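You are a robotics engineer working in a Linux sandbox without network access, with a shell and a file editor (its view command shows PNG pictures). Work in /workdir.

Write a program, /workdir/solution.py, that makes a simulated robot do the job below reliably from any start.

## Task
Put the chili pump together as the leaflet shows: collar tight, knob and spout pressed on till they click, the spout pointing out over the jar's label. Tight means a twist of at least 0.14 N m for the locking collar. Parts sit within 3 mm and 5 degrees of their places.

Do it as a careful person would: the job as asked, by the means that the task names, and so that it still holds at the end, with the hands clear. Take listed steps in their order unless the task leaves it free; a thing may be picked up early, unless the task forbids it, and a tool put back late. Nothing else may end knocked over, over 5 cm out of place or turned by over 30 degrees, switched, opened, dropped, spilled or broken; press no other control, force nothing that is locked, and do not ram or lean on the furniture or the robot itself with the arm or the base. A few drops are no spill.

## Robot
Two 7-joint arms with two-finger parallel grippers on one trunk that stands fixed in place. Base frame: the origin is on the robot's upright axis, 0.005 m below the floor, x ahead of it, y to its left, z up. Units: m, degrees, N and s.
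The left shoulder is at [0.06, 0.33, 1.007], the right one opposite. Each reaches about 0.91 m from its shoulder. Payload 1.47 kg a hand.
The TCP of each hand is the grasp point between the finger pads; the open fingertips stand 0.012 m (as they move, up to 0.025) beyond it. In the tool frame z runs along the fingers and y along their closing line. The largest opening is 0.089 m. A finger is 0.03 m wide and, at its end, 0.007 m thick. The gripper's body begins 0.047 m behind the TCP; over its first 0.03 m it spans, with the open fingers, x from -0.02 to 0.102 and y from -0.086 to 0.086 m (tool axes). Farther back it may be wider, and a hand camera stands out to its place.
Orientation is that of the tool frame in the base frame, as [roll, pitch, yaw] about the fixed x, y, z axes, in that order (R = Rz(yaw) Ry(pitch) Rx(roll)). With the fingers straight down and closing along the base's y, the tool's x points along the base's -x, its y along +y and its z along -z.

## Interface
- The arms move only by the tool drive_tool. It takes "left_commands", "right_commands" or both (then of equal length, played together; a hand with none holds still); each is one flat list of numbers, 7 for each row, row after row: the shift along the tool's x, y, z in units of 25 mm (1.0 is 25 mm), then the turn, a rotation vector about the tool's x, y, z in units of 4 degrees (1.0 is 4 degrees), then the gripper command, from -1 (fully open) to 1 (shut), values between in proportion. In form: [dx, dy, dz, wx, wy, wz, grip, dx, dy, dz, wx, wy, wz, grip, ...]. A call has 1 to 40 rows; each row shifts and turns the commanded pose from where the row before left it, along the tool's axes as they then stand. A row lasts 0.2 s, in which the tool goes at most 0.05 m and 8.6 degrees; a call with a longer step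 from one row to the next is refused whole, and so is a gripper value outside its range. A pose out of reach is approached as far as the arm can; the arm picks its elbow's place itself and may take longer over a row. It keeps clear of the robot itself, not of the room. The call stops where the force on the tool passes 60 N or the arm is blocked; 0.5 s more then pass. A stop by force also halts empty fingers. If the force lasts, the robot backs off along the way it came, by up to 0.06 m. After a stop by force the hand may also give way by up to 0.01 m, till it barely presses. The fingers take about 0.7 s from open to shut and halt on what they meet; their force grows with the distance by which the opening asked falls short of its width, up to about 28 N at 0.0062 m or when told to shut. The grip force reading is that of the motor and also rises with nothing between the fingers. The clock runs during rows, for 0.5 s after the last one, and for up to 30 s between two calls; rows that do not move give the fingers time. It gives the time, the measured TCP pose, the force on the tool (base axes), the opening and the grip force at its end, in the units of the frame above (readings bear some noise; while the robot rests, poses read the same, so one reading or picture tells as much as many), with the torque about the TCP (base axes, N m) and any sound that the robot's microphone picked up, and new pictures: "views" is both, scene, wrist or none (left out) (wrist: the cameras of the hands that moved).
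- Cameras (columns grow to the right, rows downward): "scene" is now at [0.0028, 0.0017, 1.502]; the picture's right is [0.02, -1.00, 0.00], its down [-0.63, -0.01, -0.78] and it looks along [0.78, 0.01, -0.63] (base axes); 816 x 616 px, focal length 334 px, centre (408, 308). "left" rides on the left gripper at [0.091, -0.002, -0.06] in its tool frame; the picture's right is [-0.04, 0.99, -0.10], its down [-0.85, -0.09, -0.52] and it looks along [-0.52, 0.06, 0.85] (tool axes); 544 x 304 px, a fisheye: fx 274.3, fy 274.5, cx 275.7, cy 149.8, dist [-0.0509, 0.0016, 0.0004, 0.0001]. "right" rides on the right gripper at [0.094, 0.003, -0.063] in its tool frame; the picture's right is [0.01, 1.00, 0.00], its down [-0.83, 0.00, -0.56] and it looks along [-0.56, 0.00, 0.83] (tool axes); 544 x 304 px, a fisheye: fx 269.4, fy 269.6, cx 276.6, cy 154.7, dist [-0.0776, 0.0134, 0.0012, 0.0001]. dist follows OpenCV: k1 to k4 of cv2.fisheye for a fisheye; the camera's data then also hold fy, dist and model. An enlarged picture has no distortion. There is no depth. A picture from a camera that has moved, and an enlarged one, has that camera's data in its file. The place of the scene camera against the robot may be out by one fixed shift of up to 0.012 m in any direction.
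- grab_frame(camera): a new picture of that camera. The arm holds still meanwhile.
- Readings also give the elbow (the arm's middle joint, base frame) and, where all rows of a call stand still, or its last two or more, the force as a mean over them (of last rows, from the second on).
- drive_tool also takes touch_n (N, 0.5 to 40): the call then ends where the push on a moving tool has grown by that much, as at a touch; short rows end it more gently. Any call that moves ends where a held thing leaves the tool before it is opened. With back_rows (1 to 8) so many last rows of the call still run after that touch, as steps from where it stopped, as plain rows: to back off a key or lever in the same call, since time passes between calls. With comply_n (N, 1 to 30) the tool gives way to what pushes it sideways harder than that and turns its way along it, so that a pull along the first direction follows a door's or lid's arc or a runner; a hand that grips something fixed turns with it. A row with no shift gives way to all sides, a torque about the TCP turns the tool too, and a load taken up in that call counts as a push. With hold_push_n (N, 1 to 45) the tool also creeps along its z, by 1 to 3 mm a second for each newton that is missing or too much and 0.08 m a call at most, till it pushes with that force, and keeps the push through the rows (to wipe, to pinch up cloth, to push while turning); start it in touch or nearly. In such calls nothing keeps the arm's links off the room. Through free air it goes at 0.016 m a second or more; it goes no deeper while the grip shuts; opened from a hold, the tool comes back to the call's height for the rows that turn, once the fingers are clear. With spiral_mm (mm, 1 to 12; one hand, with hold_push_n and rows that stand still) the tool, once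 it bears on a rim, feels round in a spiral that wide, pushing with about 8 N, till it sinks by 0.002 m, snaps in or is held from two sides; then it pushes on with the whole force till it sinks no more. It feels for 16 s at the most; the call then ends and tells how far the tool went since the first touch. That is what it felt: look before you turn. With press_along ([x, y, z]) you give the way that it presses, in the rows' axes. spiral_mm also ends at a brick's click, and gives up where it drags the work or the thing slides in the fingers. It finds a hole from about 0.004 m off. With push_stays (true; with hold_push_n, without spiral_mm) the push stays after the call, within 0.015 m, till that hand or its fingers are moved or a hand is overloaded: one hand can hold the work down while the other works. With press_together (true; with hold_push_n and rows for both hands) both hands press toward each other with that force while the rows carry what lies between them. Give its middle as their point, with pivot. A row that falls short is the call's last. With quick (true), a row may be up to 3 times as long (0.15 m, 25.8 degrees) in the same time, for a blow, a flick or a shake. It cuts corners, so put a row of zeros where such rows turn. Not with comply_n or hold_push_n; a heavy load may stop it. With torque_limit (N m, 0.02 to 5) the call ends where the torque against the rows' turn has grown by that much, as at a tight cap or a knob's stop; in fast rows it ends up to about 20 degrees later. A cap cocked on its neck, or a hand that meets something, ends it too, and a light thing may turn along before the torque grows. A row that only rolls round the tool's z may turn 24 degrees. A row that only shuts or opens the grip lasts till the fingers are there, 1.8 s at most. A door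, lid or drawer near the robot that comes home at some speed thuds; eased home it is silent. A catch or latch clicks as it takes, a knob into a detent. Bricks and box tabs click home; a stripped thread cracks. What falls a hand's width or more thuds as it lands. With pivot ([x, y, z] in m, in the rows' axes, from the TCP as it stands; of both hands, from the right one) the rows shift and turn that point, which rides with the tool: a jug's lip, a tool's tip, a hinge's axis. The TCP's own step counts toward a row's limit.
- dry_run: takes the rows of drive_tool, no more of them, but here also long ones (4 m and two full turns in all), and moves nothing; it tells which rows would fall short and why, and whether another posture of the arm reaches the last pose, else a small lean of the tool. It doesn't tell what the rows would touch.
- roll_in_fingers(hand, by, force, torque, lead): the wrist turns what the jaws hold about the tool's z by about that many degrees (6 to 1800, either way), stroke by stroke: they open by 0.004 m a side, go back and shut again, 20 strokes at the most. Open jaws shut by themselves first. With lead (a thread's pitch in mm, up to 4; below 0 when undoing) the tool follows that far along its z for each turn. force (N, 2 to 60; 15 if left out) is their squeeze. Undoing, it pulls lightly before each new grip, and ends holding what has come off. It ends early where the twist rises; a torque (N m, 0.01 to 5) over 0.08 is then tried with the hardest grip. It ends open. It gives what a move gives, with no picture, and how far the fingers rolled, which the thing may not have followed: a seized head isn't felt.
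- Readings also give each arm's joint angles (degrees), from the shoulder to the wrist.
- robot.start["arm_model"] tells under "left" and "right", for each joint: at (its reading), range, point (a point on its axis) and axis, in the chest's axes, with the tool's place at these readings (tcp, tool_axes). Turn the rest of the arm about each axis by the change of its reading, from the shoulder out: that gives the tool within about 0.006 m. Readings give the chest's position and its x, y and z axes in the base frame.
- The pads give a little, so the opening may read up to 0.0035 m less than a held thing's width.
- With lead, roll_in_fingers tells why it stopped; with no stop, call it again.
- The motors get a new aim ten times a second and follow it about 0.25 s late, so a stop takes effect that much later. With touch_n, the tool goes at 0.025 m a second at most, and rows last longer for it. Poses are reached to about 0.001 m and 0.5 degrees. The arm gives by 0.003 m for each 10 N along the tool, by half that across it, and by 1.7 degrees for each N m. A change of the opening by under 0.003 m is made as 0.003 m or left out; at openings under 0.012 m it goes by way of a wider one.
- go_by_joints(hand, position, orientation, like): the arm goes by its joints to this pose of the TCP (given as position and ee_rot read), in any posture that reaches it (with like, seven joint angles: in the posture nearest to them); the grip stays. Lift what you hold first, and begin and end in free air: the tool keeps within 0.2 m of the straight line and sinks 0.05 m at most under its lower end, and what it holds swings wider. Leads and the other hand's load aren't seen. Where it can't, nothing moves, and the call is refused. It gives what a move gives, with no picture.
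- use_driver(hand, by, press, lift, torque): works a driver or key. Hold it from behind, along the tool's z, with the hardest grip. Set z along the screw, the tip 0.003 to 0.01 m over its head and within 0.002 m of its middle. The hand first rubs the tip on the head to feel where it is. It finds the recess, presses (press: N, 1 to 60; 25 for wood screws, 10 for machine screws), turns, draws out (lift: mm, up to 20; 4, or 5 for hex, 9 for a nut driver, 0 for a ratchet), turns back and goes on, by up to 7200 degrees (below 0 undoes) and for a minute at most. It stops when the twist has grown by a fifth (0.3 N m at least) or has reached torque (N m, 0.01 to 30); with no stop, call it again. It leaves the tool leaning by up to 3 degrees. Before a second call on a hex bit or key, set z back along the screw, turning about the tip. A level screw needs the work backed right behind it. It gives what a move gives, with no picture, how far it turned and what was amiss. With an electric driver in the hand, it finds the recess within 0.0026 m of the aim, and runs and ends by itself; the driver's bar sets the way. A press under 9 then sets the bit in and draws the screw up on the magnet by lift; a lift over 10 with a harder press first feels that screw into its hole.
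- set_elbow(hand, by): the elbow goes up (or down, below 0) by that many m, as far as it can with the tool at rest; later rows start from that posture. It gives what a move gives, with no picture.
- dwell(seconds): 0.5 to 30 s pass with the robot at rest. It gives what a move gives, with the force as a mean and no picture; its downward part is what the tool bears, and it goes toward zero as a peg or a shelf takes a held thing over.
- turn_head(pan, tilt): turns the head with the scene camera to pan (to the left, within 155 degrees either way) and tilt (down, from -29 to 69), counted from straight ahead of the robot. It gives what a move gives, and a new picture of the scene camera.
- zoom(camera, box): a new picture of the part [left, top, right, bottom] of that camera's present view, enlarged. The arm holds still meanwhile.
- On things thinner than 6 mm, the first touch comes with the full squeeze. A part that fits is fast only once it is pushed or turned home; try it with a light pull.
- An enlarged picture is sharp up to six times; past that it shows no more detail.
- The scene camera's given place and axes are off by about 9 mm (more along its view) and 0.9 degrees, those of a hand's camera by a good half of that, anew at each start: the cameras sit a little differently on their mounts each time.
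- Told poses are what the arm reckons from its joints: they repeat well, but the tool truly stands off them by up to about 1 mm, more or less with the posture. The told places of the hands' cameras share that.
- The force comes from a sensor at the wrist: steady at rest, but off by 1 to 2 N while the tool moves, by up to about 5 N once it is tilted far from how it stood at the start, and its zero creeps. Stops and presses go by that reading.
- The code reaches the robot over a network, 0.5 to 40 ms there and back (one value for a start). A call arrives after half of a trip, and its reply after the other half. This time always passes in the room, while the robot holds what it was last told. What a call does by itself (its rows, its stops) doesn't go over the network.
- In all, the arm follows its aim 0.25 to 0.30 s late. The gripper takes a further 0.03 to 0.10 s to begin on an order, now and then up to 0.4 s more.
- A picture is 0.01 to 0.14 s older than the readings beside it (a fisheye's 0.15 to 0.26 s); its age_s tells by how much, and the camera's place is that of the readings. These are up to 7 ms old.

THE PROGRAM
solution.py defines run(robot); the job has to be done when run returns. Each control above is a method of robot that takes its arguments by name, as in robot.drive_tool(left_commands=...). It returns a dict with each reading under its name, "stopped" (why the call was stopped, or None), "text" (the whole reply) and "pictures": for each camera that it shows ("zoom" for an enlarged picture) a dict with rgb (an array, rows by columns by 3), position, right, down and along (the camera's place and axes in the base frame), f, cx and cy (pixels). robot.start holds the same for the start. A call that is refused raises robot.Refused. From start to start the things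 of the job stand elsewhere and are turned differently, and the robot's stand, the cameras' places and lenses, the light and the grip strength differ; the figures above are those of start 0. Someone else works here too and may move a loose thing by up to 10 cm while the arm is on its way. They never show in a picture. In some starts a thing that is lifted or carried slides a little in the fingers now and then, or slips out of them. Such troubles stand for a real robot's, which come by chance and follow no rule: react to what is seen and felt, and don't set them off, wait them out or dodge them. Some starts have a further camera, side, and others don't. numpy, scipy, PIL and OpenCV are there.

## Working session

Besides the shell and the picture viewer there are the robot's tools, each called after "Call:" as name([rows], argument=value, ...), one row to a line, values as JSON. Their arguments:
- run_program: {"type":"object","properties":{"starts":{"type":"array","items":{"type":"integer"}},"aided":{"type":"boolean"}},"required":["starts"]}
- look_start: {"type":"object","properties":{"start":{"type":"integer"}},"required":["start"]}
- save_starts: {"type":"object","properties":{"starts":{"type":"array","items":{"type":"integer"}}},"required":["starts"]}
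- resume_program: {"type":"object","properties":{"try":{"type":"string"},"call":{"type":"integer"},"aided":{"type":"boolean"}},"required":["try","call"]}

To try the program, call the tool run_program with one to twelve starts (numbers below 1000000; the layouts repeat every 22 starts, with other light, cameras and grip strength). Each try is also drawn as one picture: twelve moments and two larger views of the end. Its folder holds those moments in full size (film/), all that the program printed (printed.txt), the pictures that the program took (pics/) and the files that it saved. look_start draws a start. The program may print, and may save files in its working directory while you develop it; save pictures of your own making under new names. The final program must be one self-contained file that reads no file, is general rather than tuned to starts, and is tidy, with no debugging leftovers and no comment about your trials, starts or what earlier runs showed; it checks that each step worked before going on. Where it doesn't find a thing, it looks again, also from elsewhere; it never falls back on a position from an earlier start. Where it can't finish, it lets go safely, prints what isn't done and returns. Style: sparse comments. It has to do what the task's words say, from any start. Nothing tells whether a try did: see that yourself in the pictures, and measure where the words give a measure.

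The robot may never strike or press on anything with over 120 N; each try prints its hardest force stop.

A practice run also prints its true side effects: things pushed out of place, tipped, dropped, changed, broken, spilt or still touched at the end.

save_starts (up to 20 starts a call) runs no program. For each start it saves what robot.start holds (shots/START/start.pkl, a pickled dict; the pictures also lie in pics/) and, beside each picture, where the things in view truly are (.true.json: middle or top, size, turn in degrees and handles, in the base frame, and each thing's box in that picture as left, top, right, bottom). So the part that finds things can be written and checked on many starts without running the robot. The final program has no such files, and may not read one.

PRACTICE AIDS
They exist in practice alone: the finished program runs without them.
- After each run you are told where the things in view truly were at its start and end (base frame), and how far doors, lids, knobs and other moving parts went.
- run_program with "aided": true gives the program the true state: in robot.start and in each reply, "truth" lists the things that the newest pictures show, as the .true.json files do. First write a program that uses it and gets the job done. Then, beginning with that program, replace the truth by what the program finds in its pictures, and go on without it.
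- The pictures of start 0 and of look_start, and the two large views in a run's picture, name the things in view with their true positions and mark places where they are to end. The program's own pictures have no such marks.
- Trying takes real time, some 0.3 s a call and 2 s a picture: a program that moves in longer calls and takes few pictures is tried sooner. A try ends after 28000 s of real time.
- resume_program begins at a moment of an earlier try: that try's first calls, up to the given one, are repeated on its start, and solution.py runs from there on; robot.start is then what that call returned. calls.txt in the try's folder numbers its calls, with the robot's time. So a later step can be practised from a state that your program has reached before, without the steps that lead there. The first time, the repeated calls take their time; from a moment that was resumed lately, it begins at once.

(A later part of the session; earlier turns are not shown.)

```bash
cd /workdir; cat src/j_job.py
```

```text
# ---------------------------------------------------------------- the job

TIGHT = 0.24  # N m, safely over what is asked
PITCH = 0.002
# A part that comes to rest higher than this above its place bears on a rim.
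CAUGHT = {'body': 0.0025, 'plunger': 0.0492, 'collar': 0.008, 'knob': 0.007, 'spout': 0.007}


class Load:
    def __init__(self, arm, name, grasp, width):
        self.arm, self.name, self.grasp, self.width = arm, name, grasp, width


class Job:
    def __init__(self, robot):
        self.rig, self.world = Rig(robot), World()
        self.eyes, self.planner = Eyes(self.rig, self.world), Planner(self.world, self.rig.arms)
        self.load = None
        self.parked = set(self.rig.arms)
        self.tight = False

    # ------------------------------------------------------------ getting about

    def travel(self, arm, goal):
        rig, load = self.rig, self.load
        other = next(other for other in rig.arms if other is not arm)
        self.park(other)
        self.parked.discard(arm)
        things = [*self.world.besides(load and load.name), rig.links(other),
                  Thing('gripper', rig.gripper(other).shape, rig.tool(other))]
        points = rig.gripper(arm).points
        if load:
            points = np.vstack([points, apply(inv(load.grasp), SHAPES[load.name].points)])
        upright = load.grasp if load and load.name == 'body' else DOWN
        postures, tools = self.planner.way(arm, rig.reading(arm, 'joint angles'), rig.tool(arm), goal, points, things, upright, bool(load))
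        rig.swing_elbow(arm, postures)
        time = np.linspace(0, 1, len(tools) // 3 + 2)
        stopped = rig.drive(arm, tools[np.round((len(tools) - 1) * time ** 2 * (3 - 2 * time)).astype(int)])
        self.feel_load()
        if stopped:
            raise Trouble(stopped)
        if norm(rig.tool(arm)[:3, 3] - goal[:3, 3]) > 0.002:
            rig.move(arm, goal)

    def park(self, *arms):
        for arm in arms:
            if arm not in self.parked and not (self.load and self.load.arm is arm):
                self.travel(arm, arm.rest)
                self.rig.grip(arm, OPEN)
                self.parked.add(arm)

    def watch(self, point):
        """Lets both hands rest with their cameras facing a point."""
        for arm in self.rig.arms:
            inward, tools = -np.sign(arm.shoulder[1]) * np.array([0, 0.04, 0.08]), []
            for y, lean in itertools.product(inward, range(0, 31, 5)):
                place = arm.shoulder + REST + (0, y, 0)
                tools += list(shift(*place) @ turn('z', heading(point - place)) @ turn('y', -lean) @ DOWN @ spins(range(0, 360, 5)))
            tools = np.array(tools)
            cameras, (_, wrists, *_, rolls) = tools @ self.rig.mounts[arm.name], arm.posture(tools)
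            cost = (arm.strain(tools) + (angle(cameras[:, :3, 2], point - cameras[:, :3, 3]) / 12) ** 2
                    + 10 * (rolls * arm.posture(arm.rest)[5] < 0) + 20 * np.abs(tools[:, 1, 3] - arm.shoulder[1])
                    + 200 * np.maximum(ARM_RADIUS + 0.035 - inside(self.world.walls, wrists), 0))
            arm.rest = tools[cost.argmin()]
            self.parked.discard(arm)
            self.park(arm)

    def prepare(self):
        rig, eyes = self.rig, self.eyes
        for arm in rig.arms:
            self.parked.discard(arm)
            self.park(arm)
            if not eyes.calibrate_hand(arm):
                rig.move(arm, arm.rest @ turn('y', 20))
                eyes.calibrate_hand(arm)
                rig.move(arm, arm.rest)
        for y in (0, 0.3, -0.3):
            rig.turn_head(np.mean([arm.shoulder for arm in rig.arms], axis=0) + (0.6, y, -0.2))
            if eyes.find_board():
                middle = self.world.things['board'].at * [1, 0.5, 1] + 0.08 * UP
                rig.turn_head(middle * [1, 0, 1])
                eyes.find_table()
                self.watch(middle)
                if eyes.match_cameras():
                    return
        raise Trouble('the parts board was not found')

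    # ------------------------------------------------------------ keeping track of things

    def peek(self, point, along=-UP):
        """Lets a free hand's camera look at a point, about along that direction."""
        options = []
        for arm in self.rig.arms if not self.load else ():
            toward = turn('z', heading(point - arm.shoulder))
            for lean, spin in itertools.product((0, 20, 40), spins(range(-135, 136, 45))):
                turned = toward @ turn('y', -lean) @ DOWN @ spin
                camera = turned @ self.rig.mounts[arm.name]
                tool = shift(*point - camera[:3, 3] - 0.42 * camera[:3, 2]) @ turned
                options.append((arm.strain(tool) + angle(camera[:3, 2], along) / 10, arm, tool))
        for cost, arm, tool in sorted(options, key=lambda option: option[0])[:3]:
            if np.isfinite(cost):
                with contextlib.suppress(Trouble):
                    return self.travel(arm, tool)

    def searches(self, name, hint):
        """Ever wider searches: near the hint, on top of the jar, all over the table, and from above."""
        world, seek = self.world, self.eyes.seek
        hint, board = np.r_[hint[:2], world.level], world.things.get('board')
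        yield from (seek(name, hint, 0.17 + 2 * SHAPES[name].radius, usual) for usual in (True, False))
        if 'jar' in world.things:
            top = world.things['jar'].point((0, 0, JAR_HEIGHT + 0.003))
            yield from (seek(name, top, 0.12, usual, top[2] - 0.02 * (name == 'body')) for usual in (False, True))
        for place, usual in itertools.product(((0.05, -0.4, 0), (0.05, 0.45, 0), (0.35, 0, 0)), (True, False)):
            yield seek(name, (board.at if board else hint) + place, 0.25, usual)
        for thing in (world.things[other] for other in ('jar', 'board') if other in world.things):
            behind = thing.at + 0.08 * unit(thing.at * [1, 1, 0])
            self.peek(behind)
            yield from (seek(name, behind, 0.2, usual) for usual in (True, False))

    def discover(self, name, hint, patience=None):
        best = (0, None)
        for guess in itertools.islice(self.searches(name, hint), patience):
            best = max(best, guess, key=lambda guess: guess[0])
            if best[0] > SURE:
                break
        return best[1] if best[0] > LIKELY else None

    def find(self, name):
        """Makes sure of where a loose thing is now."""
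        world = self.world
        for _ in range(2):
            if name in ORDER[1:] and name in world.things and world.misfit(name)[0] < 0.01:
                self.eyes.gauge(name)
            if self.eyes.confirm(name):
                return
            self.park(*self.rig.arms)
        thing = self.discover(name, (world.things.pop(name, None) or world.things['board']).middle)
        if not thing:
            raise Trouble(f'the {name} was not found')
        world.things[name] = thing

    def find_jar(self):
        self.find('jar')
        jar = self.world.things['jar']
        along = jar.pose[:3, 1] * np.sign(jar.pose[:3, 1] @ jar.at)
        for side in (1, -1, 0):
            if self.eyes.read_label():
                return
            self.peek(jar.middle, side * along - UP)
        del self.world.things['jar']
        raise Trouble('the label was not seen')

    def find_pump(self):
        """Makes sure of where the jar is, with the parts that are in it."""
        world, eyes = self.world, self.eyes
        if not eyes.confirm('body' if world.fitted else 'jar'):
            self.park(*self.rig.arms)
            if not world.fitted:
                self.find_jar()
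            elif not eyes.confirm('body'):
                last = {part: world.things.pop(part) for part in ('jar', *world.fitted)}
                pump = self.discover('pump', last['jar'].at)
                world.things.update(last)
                if not pump:
                    raise Trouble('the jar was not found')
                world.things['body'] = make('body', pump.pose @ SEATS['body'])
        world.reseat()

    # ------------------------------------------------------------ holding

    def feel_load(self):
        load = self.load
        if load:
            self.world.things[load.name] = make(load.name, self.rig.tool(load.arm) @ inv(load.grasp))
            if self.rig.width(load.arm) < min(load.width - 0.005, 0.012):
                self.load = None
                raise Trouble(f'the {load.name} is not in the fingers')

    def held(self):
        """The held part, free to have slid and swung between the pads."""
        self.feel_load()
        part = self.world.things[self.load.name]
        part.doubt, part.hinge = (0.006, 0.0003, 0.006, 0.7, 5, 0.7), self.rig.pads(self.load.arm)
        return part

    def look_at_load(self):
        load, part = self.load, self.held()
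        tool, views, best = self.rig.tool(load.arm), self.eyes.close_views(part), (0, None)
        swings = [part.hinge @ turn('y', swung) @ inv(part.hinge) for swung in sorted(range(-90, 91, 10), key=abs)]
        for change in swings + [shift(z=-slid) for slid in np.arange(0.008, 0.6 * part.shape.radius, 0.008)]:
            guess = copy.copy(part)
            guess.pose = change @ part.pose
            score = trial(guess, views, self.world.besides(), (0.012, 0.006, 0.003, 0.0015, 0.0008)[part.name != 'body':])
            best = max(best, (score, guess), key=lambda guess: guess[0])
            if score > SURE:
                break
        if best[0] > LIKELY:
            load.grasp = inv(best[1].pose) @ tool
        self.feel_load()

    def close_on(self, arm, tool, width):
        if self.rig.creep(arm, tool, 5) > 0.0035:
            self.withdraw(arm, width)
            raise Trouble('the fingers met something on their way')
        self.rig.grip(arm, 0)
        if not -0.0045 < self.rig.width(arm) - width < 0.0025:
            self.withdraw(arm, width)
            raise Trouble('the grip is not as wide as the part')

    def withdraw(self, arm, width):
        self.rig.grip(arm, max(width, self.rig.width(arm) - 0.008) + SPARE)
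        self.load = None
        self.rig.drive(arm, straight(self.rig.tool(arm), backed(self.rig.tool(arm)), 0.012))

    def take(self, name):
        world, rig = self.world, self.rig
        for _ in range(4):
            choice, planned = self.planner.pick(name), world.things[name].pose
            arm, tool, width = choice.arm, choice.tools[0], choice.width
            grasp = inv(planned) @ tool
            self.planner.tried.append(tool)
            rig.grip(arm, width + SPARE)
            self.travel(arm, backed(tool))
            for thing in world.besides(name, 'leaflet', *world.fitted):
                if thing.distance(tool[None, :3, 3])[0] < 0.06:
                    self.eyes.confirm(thing.name)
            self.find(name)
            world.rest_on_table(name)
            tool = world.things[name].pose @ grasp
            if gap(name, planned, world.things[name].pose) < 0.01 and np.isfinite(self.planner.tightness(name, tool, width, 0.15)):
                rig.move(arm, backed(tool, 0.035))
                self.close_on(arm, tool, width)
                self.load = Load(arm, name, grasp, width)
                return
        raise Trouble(f'the {name} cannot be gripped')

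    def lift(self):
        load, part = self.load, self.held()
        if load.name != 'body' or not self.world.entered('body'):
            self.rig.drive(load.arm, straight(self.rig.tool(load.arm), lifted(part) @ load.grasp, 0.008, 3))
        self.look_at_load()

    def set_down(self, tool):
        """Sets the held part on the table, unless it has shifted in the fingers on the way."""
        load = self.load
        self.travel(load.arm, shift(z=LIFT) @ tool)
        expected = self.world.things[load.name].pose
        self.look_at_load()
        if gap(load.name, expected, self.world.things[load.name].pose) > 0.01:
            return False
        self.rig.creep(load.arm, shift(z=-0.015) @ tool, 4)
        return True

    def align(self, height):
        """Brings the held part over its place, judging both in the same pictures; gives the tool pose at that place."""
        world, rig, load = self.world, self.rig, self.load
        for _ in range(3):
            part = self.held()
            views = self.eyes.compare(part, ENTRY[load.name])
            if not views:
                return None
            if agreement(part, views, world.besides()) > LIKELY:
                load.grasp = inv(part.pose) @ rig.tool(load.arm)
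            else:
                self.look_at_load()
            home = world.seat(load.name) @ load.grasp
            hover = shift(z=height) @ home
            if load.name in ('collar', 'knob'):
                rod = world.things['plunger']
                rod.doubt = (0.0003, 0.0003, 0.002, 0.7, 0.7, 0)
                trial(rod, views, world.besides(), (0.002, 0.001, 0.0005))
                hover = shift(*(rod.point(0.1 * UP) - world.seat('knob')[:3, 3])[:2]) @ hover
            error = offset(hover, rig.tool(load.arm))
            if norm(error[:2]) > 0.0004 or np.degrees(norm(error[3:])) > 0.6:
                rig.drive(load.arm, straight(rig.tool(load.arm), hover))
            if norm(error[:2]) < 0.0015 and np.degrees(norm(error[3:])) < 2:
                return home

    def sink(self, home):
        """Lowers the held part into its place, feeling for the way in where it bears on a rim."""
        rig, arm, name = self.rig, self.load.arm, self.load.name
        unloaded = rig.reading(arm, 'force')
        for attempt in range(3):
            if attempt:
                rig.push(arm, 8, spiral_mm=3)
                home = shift(*(rig.tool(arm) - home)[:2, 3]) @ home
            rig.creep(arm, shift(z=-0.009) @ home, 3.5, 0.002)
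            self.feel_load()
            if (rig.tool(arm) - home)[2, 3] > CAUGHT[name]:
                self.look_at_load()
                slid = (self.world.seat(name) @ self.load.grasp - home)[2, 3]
                home = shift(z=slid * (slid > 0.004)) @ home
            high = (rig.tool(arm) - home)[2, 3]
            if high < -0.006:
                break
            if high < CAUGHT[name]:
                if name in ('plunger', 'spout'):
                    self.bear(arm, name, home, unloaded)
                return True
        return False

    def bear(self, arm, name, home, unloaded):
        """Pushes a part down, ever harder, till it is home. The arm is kept in line as it bends; a part that sticks is rocked."""
        rig, seat, force, stalls, bent = self.rig, self.world.seat(name), 13, 0, np.zeros(6)
        phases = np.linspace(0, 4 * np.pi, 11)
        rocking = np.diff(np.c_[np.cos(phases), np.sin(phases), 0 * phases] * np.sin(phases / 4)[:, None], axis=0)
        axes, pivot = np.kron(np.eye(2), home[:3, :3]), (inv(home) @ seat)[:3, 3].tolist()
        while stalls < 3 and (name == 'plunger' or not rig.clicked):
            tool = rig.tool(arm)
            if (tool - home)[2, 3] < (0.0015 if name == 'plunger' else -0.006):
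                break
            mend = 0.7 * offset(seat, tool @ inv(home) @ seat) * [1, 1, 0, 1, 1, 1]
            mend[:2] += np.clip(0.0003 * (rig.reading(arm, 'force') - unloaded)[:2], -0.002, 0.002)
            steps = np.c_[0 * rocking - 0.0005 * stalls * UP, np.radians(0.7 * stalls + (name == 'plunger')) * rocking]
            rig.push(arm, force, (steps + mend / len(steps)) @ axes, pivot=pivot)
            sunk, bent = (tool - rig.tool(arm))[2, 3], bent + mend
            stalls += force == 45 and sunk < 0.001
            force = min(force + 8 * int(sunk < 0.005), 45)
        rig.push(arm, max(1, unloaded[2] + 1), np.outer((0.35, 0.3, 0.2, 0.1, 0.05, 0), -bent) @ axes, pivot=pivot)

    def deliver(self):
        world, rig, load = self.world, self.rig, self.load
        for attempt in range(5):
            if attempt:
                self.find_pump()
            tool, on_pump = self.planner.place(load)
            if not on_pump:
                if self.set_down(tool):
                    return
                continue
            load.grasp, rise = inv(world.seat(load.name)) @ tool, world.rise(load.name)
            if load.name == 'spout' and not attempt:
                with contextlib.suppress(NoWay):
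                    self.travel(load.arm, shift(z=0.12) @ tool)  # for a look before going down beside the knob
                continue
            if not world.entered(load.name):
                self.travel(load.arm, shift(z=rise) @ tool)
            home = self.align(rise)
            if home is not None and load.name == 'body' and rig.creep(load.arm, shift(z=0.016) @ home, 5) < 0.004:
                home = self.align(0.014)
            if home is not None:
                if self.sink(home):
                    return
                rig.creep(load.arm, shift(z=0.012) @ rig.tool(load.arm), 5)
                self.feel_load()
        raise Trouble(f'the {load.name} does not go into its place')

    # ------------------------------------------------------------ making fast

    def stroke(self, name, sweeps):
        """The best grasp for turning a part by one of the sweeps, and that sweep."""
        starts, grasps, choices = twins(name, self.world.things[name].pose), grasps_of(name), {}
        for arm, (sweep, extra) in itertools.product(self.rig.arms, sweeps.items()):
            stages = [self.planner.options(arm, name, starts @ spin, grasps, 0, extra)
                      for spin in spins(np.linspace(0, sweep, int(abs(sweep)) // 30 + 2))]
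            stages[0].cost = np.mean([stage.cost for stage in stages], axis=0)
            choices[self.planner.choose(arm, name, stages[0])] = sweep
        best = best_of(choices, f'no hand can turn the {name}')
        return best.arm, inv(self.world.things[name].pose) @ best.tools[0], best.width, choices[best]

    def tighten(self):
        """Screws the collar down, then nips it up. Bearing on it keeps the jar from turning along."""
        world, rig = self.world, self.rig
        high, snug, self.tight = world.misfit('collar')[1], False, False
        collar = world.things['collar'] = make('collar', shift(z=high) @ world.seat('collar'))
        arm, grasp, width, sweep = self.stroke('collar', {-165: 0, -105: 0.4, -60: 1, -30: 3})
        rig.grip(arm, width + SPARE)
        self.travel(arm, backed(collar.pose @ grasp))
        for _ in range(int(2000 / -sweep)):
            if self.tight or not self.eyes.confirm('body'):
                break
            collar.pose = pose(collar.pose[:3, :3], world.seat('collar')[:3, 3] + high * UP)
            unloaded, zero = rig.reading(arm, 'force'), rig.torque(arm, collar.at)
            self.close_on(arm, collar.pose @ grasp, width)
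            if snug:
                for _ in range(14):
                    rig.twist(arm, collar.at, -2, 16)
                    if rig.torque(arm, collar.at) - zero > TIGHT:
                        self.tight = True
                        break
                snug = False
            else:
                snug = rig.twist(arm, collar.at, sweep, 10, torque_limit=0.12)
                high = max(high + sweep / 360 * PITCH, 0)
            rig.push(arm, max(1, unloaded[2] + 1))
            rig.grip(arm, width + SPARE)
            rig.twist(arm, collar.at, wrap(heading((collar.pose @ grasp @ inv(rig.tool(arm)))[:3, 0])))
        self.withdraw(arm, width)

    def press(self, name):
        """Presses a part home with the shut fingertips."""
        world, rig, planner = self.world, self.rig, self.planner
        crown = shift(*{'plunger': (0, 0, 0.1), 'knob': (0, 0, 0.023), 'spout': (0, -0.011, 0.061)}[name])
        pokes = Grasps([(spin @ turn('y', tilt) @ DOWN @ shift(z=-fingertip(0)), -SPARE, abs(tilt) / 15)
                        for tilt in range(-28, 29, 7) for spin in spins(range(0, 360, 30))])
        top = pose(at=(world.things[name].pose @ crown)[:3, 3])
        best = best_of([planner.choose(arm, name, planner.options(arm, name, top[None], pokes, 0.025)) for arm in rig.arms],
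                       f'no hand can press the {name}')
        arm, poke = best.arm, inv(top) @ best.tools[0]
        rig.clicked = False
        rig.grip(arm, 0)
        self.travel(arm, shift(z=0.025) @ top @ poke)
        part = world.things[name]
        if self.eyes.compare(part, crown[2, 3]):
            top, unloaded = (part.pose @ crown)[:3, 3], rig.reading(arm, 'force')
            rig.move(arm, shift(*top + 0.008 * UP) @ poke)
            rig.creep(arm, shift(*top - 0.01 * UP) @ poke, 4)
            self.bear(arm, name, shift(*(world.seat(name) @ crown)[:3, 3] - top) @ rig.tool(arm), unloaded)
            rig.drive(arm, straight(rig.tool(arm), shift(z=0.04) @ rig.tool(arm), 0.008))

    # ------------------------------------------------------------ the steps

    def advance(self, name):
        """Does the next thing that a part needs; tells whether it needs nothing more."""
        world = self.world
        self.find_pump()
        self.find(name)
        if world.entered(name):
            self.eyes.compare(world.things[name], SHAPES[name].middle[2])
        sideways, high, tilt, yaw = world.misfit(name)
        fast = {'collar': self.tight, 'knob': self.rig.clicked, 'spout': self.rig.clicked}.get(name, True)
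        askew = {'body': max(sideways, high) > 0.003 or max(tilt, abs(yaw)) > 3, 'spout': not fast and abs(yaw) > 2.5}
        if not world.entered(name) or askew.get(name):
            self.rig.clicked = False
            self.take(name)
            self.lift()
            self.deliver()
            self.feel_load()
            self.withdraw(self.load.arm, self.load.width)
        elif name == 'body' or fast and high < 0.002:
            return True
        elif name == 'collar':
            self.tighten()
        else:
            self.press(name)
        return False

    def let_go(self):
        """Puts down whatever is held, on a free spot if there is a way to one."""
        with contextlib.suppress(Trouble):
            if self.load and not self.world.entered(self.load.name):
                self.set_down(self.planner.lay_aside(self.load))
        if self.load:
            arm, width = self.load.arm, self.load.width
            self.rig.creep(arm, shift(z=self.world.level - self.rig.tool(arm)[2, 3]) @ self.rig.tool(arm), 4)
            with contextlib.suppress(Trouble):
                self.feel_load()
            self.withdraw(arm, width)

    def install(self, name):
        reason = f'the {name} does not go home'
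        self.planner.tried.clear()
        for _ in range(14):
            try:
                if self.advance(name):
                    return self.world.fitted.append(name)
            except Trouble as trouble:
                reason = trouble
                self.let_go()
        raise Trouble(reason)

    def survey(self):
        world = self.world
        for name in ('body', 'jar', 'leaflet', *ORDER[1:]):
            thing = self.discover(name, world.things['board'].at, 2)
            if thing:
                world.things[name] = thing
            if thing and name == 'jar':
                self.watch((thing.middle + world.things['board'].middle) / 2 + 0.04 * UP)
                self.eyes.match_cameras()
        self.find_jar()

    def inspect(self):
        """With the hands clear, strikes off the parts that are seen not to sit as they should."""
        world, wrong = self.world, []
        self.park(*self.rig.arms)
        self.find_pump()
        for name in ORDER[2:]:
            part = make(name, world.seat(name))
            views = self.eyes.compare(part, part.shape.middle[2])
            world.things[name] = part
            sideways, high, _, yaw = np.abs(world.misfit(name))
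            if not views or agreement(part, views, world.besides()) < LIKELY or max(sideways, high) > 0.003 or yaw > 5:
                wrong.append(name)
        world.fitted = [name for name in world.fitted if name not in wrong]

    def assemble(self):
        self.prepare()
        self.survey()
        for name in ORDER:
            self.install(name)
        self.inspect()


def run(robot):
    job = Job(robot)
    try:
        job.assemble()
    except Trouble as trouble:
        print(f'Stopped: {trouble}.')
    with contextlib.suppress(Trouble):
        job.park(*job.rig.arms)
    missing = [name for name in ORDER if name not in job.world.fitted]
    print('Not done: ' + ', '.join(missing) + '.' if missing else 'The pump is put together.')
```

```bash
cd /workdir; cat dev/x6.py; echo ------; cat dev/sub.py; echo -----; cat dev/debug.py dev/tail.py; echo ----; cat dev/s.sh dev/v.sh; echo; cat dev/replay.py
```

```text
from replay import *
ks=[k for k in range(22) if k!=20]
G=Eyes.check.__globals__
def one(k):
    G['X']=(.00007,.035,.3,1)
    J=job(k); J.eyes.match_cameras(); W=J.world; J.eyes.find_table=lambda:0; c0=dict(J.rig.corrections); out=[]
    for X in eval(sys.argv[1]):
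        G['X']=X; J.rig.corrections=dict(c0)
        for n,T in pickle.load(open(f'../rec/w{k}.pkl','rb'))['things'].items(): W.things[n]=make(n,T)
        rest={n:W.things.pop(n) for n in list(W.things) if n not in ('body','jar','board')}
        J.eyes.match_cameras(); W.things.update(rest); E=[];S=[]
        for n in ('body','jar','plunger','knob'):
            t=W.things[n]; S.append(J.eyes.check(t)); E.append((t.middle-J.T[n]['centre'])*1000)
        out.append((np.array(E),S,[offset(inv(c0[n])@J.rig.corrections[n],np.eye(4))[3:]*57.3 for n in ('left','right')]))
    return out
import multiprocessing as mp
cv2.setNumThreads(1)
with mp.Pool(2) as P: RR=P.map(one,ks)
for X,R in zip(eval(sys.argv[1]),zip(*RR)):
    E=np.array([r[0] for r in R]); S=np.array([r[1] for r in R]); A=np.array([r[2] for r in R])
    print(X,'rms',np.sqrt((E**2).sum(-1).mean(0)).round(1),'max',norm(E).max(0).round(1),'mean',E.mean((0,1)).round(1),'score',S.mean(0).round(2),'rot',A.mean(0).round(2).ravel(),A.std(0).round(2).ravel(),'L7',norm(E[7]).round(1))
------
import glob
def sub(f,a,b):
    f=glob.glob('/workdir/src/'+f+'*')[0] if '/' not in f else f
    s=open(f).read(); assert s.count(a)==1,(f,a,s.count(a)); open(f,'w').write(s.replace(a,b))
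def redef(f,name,text):
    """replace the def of that name"""
    import ast
    f=glob.glob('/workdir/src/'+f+'*')[0]; s=open(f).read()
    n=[n for n in ast.walk(ast.parse(s)) if isinstance(n,ast.FunctionDef) and n.name==name]; assert len(n)==1,(name,len(n)); n=n[0]
    L=s.split('\n'); a=min([n.lineno]+[d.lineno for d in n.decorator_list])-1
    open(f,'w').write('\n'.join(L[:a]+(text.strip('\n').split('\n') if text else [])+L[n.end_lineno+(0 if text else 1):]))
-----


# ======== dev hooks
import time as _t, pickle as _p, traceback as _tb
np.set_printoptions(precision=4, suppress=True, linewidth=170)
_D = dict(n=0, truth={}, views=[], job=None, depth=0)
def _log(*a):
    with open('log.txt', 'a') as f: print(f"{_D['job'].rig.state['time_s']:6.1f}" if _D['job'] else '', ' ' * _D['depth'], *a, file=f)
def _pz(T): return f"{T[:3,3].round(4)} lean {angle(T[:3,2],UP):.1f}@{heading(T[:3,2]):.0f} x@{heading(T[:3,0]):.1f}"
_call = Rig.call
def call(self, control, **k):
    r = _call(self, control, **k)
    for t in r.get('truth') or []: _D['truth'][t['name'].split()[-1]] = t
    if control not in ('zoom', 'grab_frame'):
        h = k.get('hand') or ('left' if 'left_commands' in k else 'right')
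        extra = [l.split('; the commanded')[0].replace('the force on the tool changed by as much as was asked', 'TOUCH') for l in r['text'].split('\n') if not l.startswith(('left_', 'right_', 'chest', 'head', 'time_s', 'stops so far', 'truth', 'left joints', 'right joints'))]
        o = {a: b for a, b in k.items() if not a.endswith('commands') and a not in ('pivot', 'press_along', 'position', 'orientation', 'hand')}
        if 'like' in o: o = ('LIKE', np.round(o['like']), r[h + '_joint angles'])
        if _D['job']:
            a = [a for a in self.arms if a.name == h][0]; c = inside(_D['job'].world.walls, a.chain(np.array([r[h + '_joint angles']]))[0]).min()
            if c < .1: extra.append(f'WALL {c:.3f}')
        _log('.', h[0], len(k.get(h + '_commands', [])) // 7, o or '', r[h + '_position'], r[h + '_ee_rot'], 'F', r[h + '_force'], 'Mz', r[h + '_torque'][2], 'w', r[h + '_gripper_width'], *extra)
    return r
Rig.call = call
def _draw(tag, views, things):
    ims = []
    for v in views:
        im = v.rgb.copy()
        for t in things:
            for p in v.trace(t, _D['job'].world.besides())[2]: cv2.circle(im, tuple(int(x) for x in np.round(p * 16)), 14, (0, 255, 0), -1, cv2.LINE_AA, 4)
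        ims.append(np.pad(im, ((0, max(0, 616 - im.shape[0])), (0, 0), (0, 0)))[:616])
    _D['n'] += 1
    if ims: cv2.imwrite(f"d{_D['n']:03d}_{tag}.jpg", np.hstack(ims)[..., ::-1], [1, 80])
    return f"d{_D['n']:03d}"
_shoot = Rig.shoot
def shoot(self, *a):
    _D['views'] = _shoot(self, *a); return _D['views']
Rig.shoot = shoot
def _err(t):
    tr = _D['truth'].get(t.name)
    return '' if not tr else f"err {((t.middle - tr['centre']) * 1000).round(1)} true yaw {tr['yaw']} tilt {tr['tilt']}"
def _wrap(cls, name, after=None, before=None):
    f = getattr(cls, name)
    def g(self, *a, **k):
        if cls is Job: _D['job'] = self if hasattr(self, 'rig') else None
        if before is not False: _log(name, before(self, *a) if before else '')
        _D['depth'] += 1; t0 = _t.process_time()
        try: r = f(self, *a, **k)
        except Trouble as e:
            if not hasattr(e, 'seen'): e.seen = 1; _log('TROUBLE in', name, e)
            raise
        finally: _D['depth'] -= 1
        if after: _log(name, '->', after(self, r, *a), f'{_t.process_time() - t0:.1f}s')
        return r
    setattr(cls, name, g)
def _dump(tag):
    j = _D['job']; w = j.world
    _p.dump(dict(things={n: t.pose for n, t in w.things.items()}, fitted=w.fitted, level=w.level, table=w.table, angles=[j.rig.reading(a,'joint angles') for a in j.rig.arms], tools=[j.rig.tool(a) for a in j.rig.arms],
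                 load=j.load and (j.load.arm.name, j.load.name, j.load.grasp, j.load.width)), open(f"w{_D['n']:03d}_{tag}.pkl", 'wb')); return f"w{_D['n']:03d}"
_wrap(Eyes, 'calibrate_hand', lambda s, r, arm: (r, (offset(s.rig.corrections[arm.name], np.eye(4)) * [1000, 1000, 1000, 57.3, 57.3, 57.3]).round(2)), False)
_wrap(Eyes, 'match_cameras', lambda s, r: (r, s.world.level, (offset(s.rig.corrections['scene'], np.eye(4)) * [1000, 1000, 1000, 57.3, 57.3, 57.3]).round(2), list(s.world.things), _draw('survey', _D['views'], s.world.besides())), False)
_wrap(Eyes, 'check', lambda s, r, t: f"{t.name} {r:.2f} {_pz(t.pose)} {_err(t)} {_draw(t.name, _D['views'], [t])}", False)
_wrap(Eyes, 'best_guess', lambda s, r, n, v, tilts, *a: f"{n} {len(tilts)} {r[0]:.2f}", False)
_wrap(Planner, 'pick', lambda s, r, *a: (r.arm.name, round(r.cost, 2), _pz(r.tools[0]), _pz(r.tools[1])), lambda s, *a: _dump('pick'))
_wrap(Planner, 'place', lambda s, r, *a: (_pz(r[0]), r[1]), lambda s, *a: _dump('place'))
_wrap(Job, 'prepare')
_wrap(Job, 'travel', None, lambda s, arm, g: arm.name + ' ' + _pz(g))
_wrap(Job, 'advance', lambda s, r, n: (n, r, np.round(s.world.misfit(n), 4)), lambda s, n: n)
_wrap(Job, 'look_at_load', lambda s, r: f"{agreement(s.world.things[s.load.name], _D['views'], s.world.besides()):.2f} {_pz(s.world.things[s.load.name].pose)} {_err(s.world.things[s.load.name])} {_draw('load', _D['views'], [s.world.things[s.load.name]])}", False)
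_wrap(Job, 'align', lambda s, r, *a: f"{r is not None and _pz(r)} {_draw('align', _D['views'], [s.world.things[n] for n in {s.load.name, 'body'}])}")
_wrap(Job, 'sink', lambda s, r, h: (r, round((s.rig.tool(s.load.arm) - h)[2, 3], 4)))
_wrap(Job, 'stroke', lambda s, r, *a: (r[0].name, _pz(r[1]), r[3]), False)
for _n in ('bear', 'tighten', 'press', 'let_go', 'set_down', 'peek'): _wrap(Job, _n)
_way = Planner.way
def way(self, arm, angles, start, goal, points, things, *a):
    try: return _way(self, arm, angles, start, goal, points, things, *a)
    except Trouble:
        _log('NOWAY', _dump('way')); _p.dump((arm.name, angles, start, goal, points, [t.name for t in things], a), open(f"y{_D['n']:03d}.pkl", 'wb')); raise
Planner.way = way
_run = run
def run(robot):
    try: _run(robot)
    except Exception as e:
        _log(_tb.format_exc()); print('CRASH', repr(e)[:80])
----
#!/bin/bash
# s.sh RUN : short summary of each start of that run
for d in $(ls -d /workdir/runs/$1_start* | sort -V); do echo "== $(basename $d) $(tail -1 $d/printed.txt) adv=$(grep -c 'advance ->' $d/log.txt) wall=$(grep -o 'WALL [0-9.]*' $d/log.txt | sort | head -1)"; grep -E "TROUBLE|leant|thud|crack|NOWAY|Error|by force" $d/log.txt | sed -E 's/\. ([lr]) .* w [0-9.]+/\1/; s/  +/ /g' | cut -c1-150 | awk '{k=$0; sub(/^ *[0-9.]+/,"",k); if(c[k]++<2) print}' | head -${2:-8}; done
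#!/bin/bash
# v.sh RUN START FROM TO : log lines between two robot times, shortened
awk -v a=$3 -v b=$4 '$1+0>=a && $1+0<=b' /workdir/runs/$1_start$2/log.txt | sed -E "s/ +/ /g; s/stopped in row//; s/\((left|right) hand\)//; s/np.float64//g; s/\('LIKE', array\(([^)]*)\), [^)]*\)/LIKE\1/; s/, /,/g; s/hold_push_n/hp/; s/'//g" | cut -c1-${5:-170}

from lib import *
import time
class Replay:
    class Refused(Exception): pass
    def __init__(s,k):
        s.R=R=pickle.load(open(f'/workdir/rec/{k}.pkl','rb')); s.start=dict(R['state'],pictures=R['lenses'])
        s.pics=sorted([(n,dict(p,rgb=cv2.imdecode(p['rgb'],1))) for n,p in R['pics']],key=lambda x:x[1]['f']); s.n=0
    def grab_frame(s,camera): return dict(text='',pictures={camera:[p for n,p in s.pics if n=='scene'][0]})
    def zoom(s,camera,box):
        L=s.R['lenses'][camera]; l,t,r,b=box; s.n+=1
        c=(np.array([(l,t),(r,t),(r,b),(l,b)],float)-[L['cx'],L['cy']])/[L['f'],L.get('fy',L['f'])]
        if 'dist' in L: c=cv2.fisheye.undistortPoints(c[None],np.eye(3),np.array(L['dist'],float))[0]; size=np.array([544,544])
        else: size=np.array([816,616])
        f=(size/np.ptp(c,axis=0)).min(); cc=size/2-f*(c.min(0)+c.max(0))/2; out=np.zeros((size[1],size[0],3),np.uint8)
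        for n,p in s.pics:
            if n!=camera: continue
            k=f/p['f']; im=cv2.GaussianBlur(p['rgb'],(0,0),.35/k) if k<.7 else p['rgb']
            M=np.array([[k,0,cc[0]-.5-k*(p['cx']-.5)],[0,k,cc[1]-.5-k*(p['cy']-.5)]])
            w=cv2.warpAffine(im,M,tuple(map(int,size)),flags=cv2.INTER_CUBIC,borderMode=cv2.BORDER_REPLICATE); m=cv2.warpAffine((im.max(2)>0).astype(np.uint8),M,tuple(map(int,size)),flags=0)>0
            out[m]=w[m]; last=p
        return dict(text='',pictures={'zoom':dict(last,rgb=out,f=f,cx=cc[0],cy=cc[1])})
def job(k):
    r=Replay(k); J=Job(r); J.rig.mounts=r.R['mounts']; J.rig.corrections=dict(r.R['corrections']); J.world.things['board']=make('board',r.R['board']); J.T=r.R['truth']; J.r=r
    J.peek=lambda p:None; J.watch=lambda p:None
    return J
```

```bash
cd /workdir; cat dev/t5.py; echo -----; cat dev/t2.py; echo ----; cat dev/why.py
```

```text
# kinematic dry run of the whole job on recorded worlds
from t2 import *
class Fake:
    class Refused(Exception): pass
    def __init__(s,k):
        s.start=pickle.load(open(f'/workdir/shots/{k}/start.pkl','rb')); s.arms={a.name:a for a in getarms(k)}
        s.q={n:np.array(s.start[n+'_joint angles'],float) for n in s.arms}; s.T={n:a.chain(s.q[n][None])[2][0] for n,a in s.arms.items()}; s.w={n:OPEN for n in s.arms}; s.hold=0; s.log=[]
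    def rep(s):
        r=dict(text='',stopped=None)
        for n,a in s.arms.items():
            T=a.chain(s.q[n][None])[2][0]; r.update({n+'_position':T[:3,3],n+'_ee_rot':Rotation.from_matrix(T[:3,:3]).as_euler('xyz',True),n+'_joint angles':s.q[n],n+'_gripper_width':s.w[n]})
        return r
    def go_by_joints(s,hand,like,**k): s.q[hand]=np.array(like); return s.rep()
    def drive_tool(s,**k):
        n='left' if 'left_commands' in k else 'right'; a=s.arms[n]; worst=0
        for r in np.reshape(k[n+'_commands'],(-1,7)):
            G=s.T[n]@pose(rotation(np.radians(r[3:6]*4)),r[:3]*.025)
            for T in straight(s.T[n],G,.01,3)[1:]:
                for i in range(25):
                    q=a.follow(s.q[n][None],T)[0]; s.q[n]=np.clip(q,*a.ranges.T)
                    if (q==s.q[n]).all(): break
            s.T[n]=G; s.w[n]=max((1-r[6])/2*OPEN,s.hold); worst=max(worst,norm(offset(G,a.chain(s.q[n][None])[2][0])*[1,1,1,.1,.1,.1]))
        if worst>.004: s.log.append(f'LAG{worst*1000:.0f}')
        return s.rep()
def one(a):
    k,flip=a; R=Fake(k); J=Job(R); W=J.world; W0=world(k); t0=time.time(); log=R.log; rig=J.rig
    for arm in rig.arms: J.parked.discard(arm); J.park(arm)
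    W.things,W.table,W.walls=W0.things,W0.table,W0.walls; rng=np.random.default_rng(k+100*SEED)
    if SEED:
        for n in ('jar',*PARTS):
            for _ in range(50):
                t=W.things[n]; u=make(n,shift(*rng.uniform(-.07,.07,2))@shift(*t.middle)@turn('z',rng.uniform(-1,1)*(25 if n=='jar' else 180))@shift(*-t.middle)@t.pose); p=u.point(u.shape.points); pb=W.past_board(p[p[:,2]<p[:,2].min()+.012])
                u.pose=shift(z=W.level+BOARD_TOP*(pb<0).any()-p[:,2].min())@u.pose; p=u.point(u.shape.points)
                if ((pb<0).all() or (pb>0).all()) and min(o.distance(p).min() for o in W.besides(n))>-.0005 and min(o.distance(p).min() for o in W.besides(n,'board'))>.01 and inside(W.table,p).min()>.01: W.things[n]=u; break
    J.watch((W.things['jar'].middle+W.things['board'].middle)/2+.04*UP)
    J.find=lambda n:0; J.find_pump=lambda:0; J.eyes.confirm=lambda n:True; J.eyes.compare=lambda *a:[1]; J.look_at_load=J.feel_load
    co=J.close_on
    def close_on(arm,tool,w): R.hold=w; co(arm,tool,w)
    J.close_on=close_on
    def align(h): J.feel_load(); return W.seat(J.load.name)@J.load.grasp
    def sink(home): rig.move(J.load.arm,home); rig.clicked=J.load.name=='spout'; log.append('>'+pz(home)); return True
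    def bear(*a): rig.clicked=True
    def set_down(tool):
        L=J.load; n=L.name; J.travel(L.arm,shift(z=LIFT)@tool); rig.move(L.arm,tool); T=tool@inv(L.grasp); log.append(str(T[:2,3].round(2)))
        a=np.degrees(np.arctan2(-T[2,0],T[2,2])); d=(99*np.sign(a) if n=='spout' else round(a/90)*90)-a
        if abs(d)>30: log.append('TOP')
        L.grasp=inv(shift(*apply(T,SHAPES[n].middle)[:2],W.level+BOARD_TOP*(W.past_board(apply(T,SHAPES[n].middle)[None])[0]<0))@resting(SHAPES[n],pose(T[:3,:3])@turn('y',d)))@rig.tool(L.arm); return True
    def tighten():
        arm,g,w,sw=J.stroke('collar',{-165:0,-105:.4,-60:1,-30:3}); J.travel(arm,backed(W.things['collar'].pose@g)); J.tight=True; log.append(f'{arm.name[0]}{sw}')
    J.align,J.sink,J.bear,J.set_down,J.tighten=align,sink,bear,set_down,tighten; adv=J.advance; lf=J.lift
    def lift(): log.append(J.load.arm.name[0]+pz(rig.tool(J.load.arm))); lf()
    def advance(n):
        try: R.hold=0; return adv(n)
        except Trouble as e: log.append('!'+str(e)[:22].upper()); assert sum(l[0]=='!' for l in log)<4; raise
    J.advance,J.lift=advance,lift
    for n in ORDER:
        if n in PARTS:
            log.append('|'+n[:2])
            if flip: t=W.things[n]; sp=W.free_spots(n)[0]; sp=sp[norm(sp-t.middle).argmin()]; t.pose=shift(*sp)@resting(t.shape,turn('z',rng.uniform(0,360))@turn('y',flip))
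            try: J.install(n); continue
            except (Trouble,AssertionError): log.append('FAIL'); break
        W.things[n].pose=W.seat(n); W.fitted.append(n)
    else:
        try: J.park(*rig.arms)
        except Trouble: log.append('NOPARK')
    return f'{k:2} '+' '.join(log)+f' {time.time()-t0:.0f}s'
if __name__=='__main__':
  PARTS=os.environ.get('P',' '.join(ORDER)).split(); SEED=int(os.environ.get('S',0))
  for n in PARTS: grasps_of(n)
  import multiprocessing as mp
  with mp.Pool(2) as P:
    for o in P.imap(one,[(k,int(os.environ.get('F',0))) for k in [int(a) for a in sys.argv[1:]] or [k for k in range(22) if os.path.exists(f'../rec/w{k}.pkl')]]): print(o,flush=True)
-----
from lib import *
import time
def loadworld(f):
    w=pickle.load(open(f,'rb')); W=World(); W.things={n:make(n,T) for n,T in w['things'].items()}; W.table,W.fitted=w['table'],list(w['fitted']); W.walls=W.table[W.table[:,2]<0]; W.w=w; return W
def world(s):
    W=loadworld(f'../rec/w{s}.pkl'); T=pickle.load(open(f'../rec/{s}.pkl','rb'))['truth']; T['board']=T['jar']
    for n,t in W.things.items():
        if 0: t.pose=shift(z=T[n]['foot_top_z'][0]-t.point(t.shape.points)[:,2].min())@t.pose
    return W
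def getarms(s): d=pickle.load(open(f'/workdir/shots/{s%22}/start.pkl','rb')); return [Arm(h,d) for h in ('left','right')]
def pz(T): return f"{angle(T[:3,2],-UP):.0f}@{heading(T[:3,2]):.0f}"
def one(a):
    s,flip=a
    arms=getarms(s); W=world(s); P=Planner(W,arms); out=f'{s:2}'
    for n in ORDER:
        t0=time.time()
        if n in PARTS:
         out+=f' |{n[:2]}'
         if flip: t=W.things[n]; t.pose=shift(*t.middle[:2],W.level+BOARD_TOP*(W.past_board(t.middle[None])[0]<.01))@resting(t.shape,pose(t.pose[:3,:3])@turn('y',flip if n!='spout' else 162*np.sign(-t.pose[2,0])))
         try:
          for k in range(6):
            c=P.pick(n); arm,tool,w=c.arm,c.tools[0],c.width; L=Load(arm,n,inv(W.things[n].pose)@tool,w); t2,on=P.place(L); T=t2@inv(L.grasp)
            out+=f" {arm.name[0]}{'T' if w==.01 else ''} {pz(tool)}>{pz(t2)} ({c.cost:.1f})"
            if n=='spout' and T[2,2]<-.8:
                out+='TOP'; a=angle(T[:3,2],UP); T=shift(*apply(T,SHAPES[n].middle)[:2],apply(T,SHAPES[n].points)[:,2].min())@resting(SHAPES[n],pose(T[:3,:3])@turn('y',(99-a)*np.sign(-T[2,0])))
            elif n in ROUND and not on:
                a=np.degrees(np.arctan2(-T[2,0],T[2,2])); T=shift(*apply(T,SHAPES[n].middle)[:2],apply(T,SHAPES[n].points)[:,2].min())@resting(SHAPES[n],pose(T[:3,:3])@turn('y',round(a/90)*90-a))
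            W.things[n].pose=T
            if on: break
            out+=str(T[:2,3].round(2))
          out+=f' {time.time()-t0:.0f}s'
         except Trouble as e: out+=' FAIL '+str(e)[:12]
        W.things[n].pose=W.seat(n); W.fitted.append(n)
    return out
if __name__=='__main__':
  PARTS=os.environ.get('P',' '.join(ORDER)).split()
  for n in PARTS: grasps_of(n)
  import multiprocessing as mp
  with mp.Pool(2) as P:
    for o in P.imap(one,[(k,int(os.environ.get('F',0))) for k in [int(a) for a in sys.argv[1:]] or [k for k in range(22) if os.path.exists(f'../rec/w{k}.pkl')]]): print(o,flush=True)
----
from t2 import *
import collections
def why(W,arm,angles,start,goal,points,things,upright,*a):
    P=Planner(W,[arm]); tr=globals()['traced']; seen=[]
    def traced(k,u):
        t=tr(k,u); seen.append((k,t)); return t
    Planner.way.__globals__['traced']=traced
    try: r=P.way(arm,angles,start,goal,points,things,upright,*a); print('OK',len(seen),len(r[0]))
    except Trouble: print('none')
    print('angles',angles,'start',np.round(arm.posture(start)[2:],3),'goal',np.round(arm.posture(goal)[2:],3),'ends',W.hand_clearance(np.array([start,goal]),points,things))
    rng=lambda m:''.join('x' if b.any() else '.' for b in np.array_split(m,24))
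    for k,t in seen[:3]+seen[3::max(1,len(seen)//12)]:
        _,_,st,tw,be,ro=arm.posture(t); c=W.hand_clearance(t,points,things)
        print(f"up{k[1,2]-k[0,2]:.2f} pull{norm(k[1,:2]-k[0,:2]):.2f} spin{k[-1,6]-k[0,6]:4.0f} n{len(t)}",rng(np.isinf(arm.strain(t,1))),rng(~W.forearm_clear(arm,t,things)),rng(c<.022),f"st {st.min():.2f}-{st.max():.3f} tw {tw.max():.0f} be {be.min():.0f}-{be.max():.0f} ro {abs(ro).max():.0f} c {c.min():.3f}")
if __name__=='__main__':
    d=glob.glob(f'/workdir/runs/{sys.argv[1]}')[0]; s=int(d.split('start')[-1]); W=loadworld(f'{d}/w{sys.argv[2]}_way.pkl'); n,angles,start,goal,points,names,a=pickle.load(open(f'{d}/y{sys.argv[2]}.pkl','rb'))
    why(W,getarms(s)[n=='right'],angles,start,goal,points,[W.things[k] for k in names if k in W.things],*a)
```

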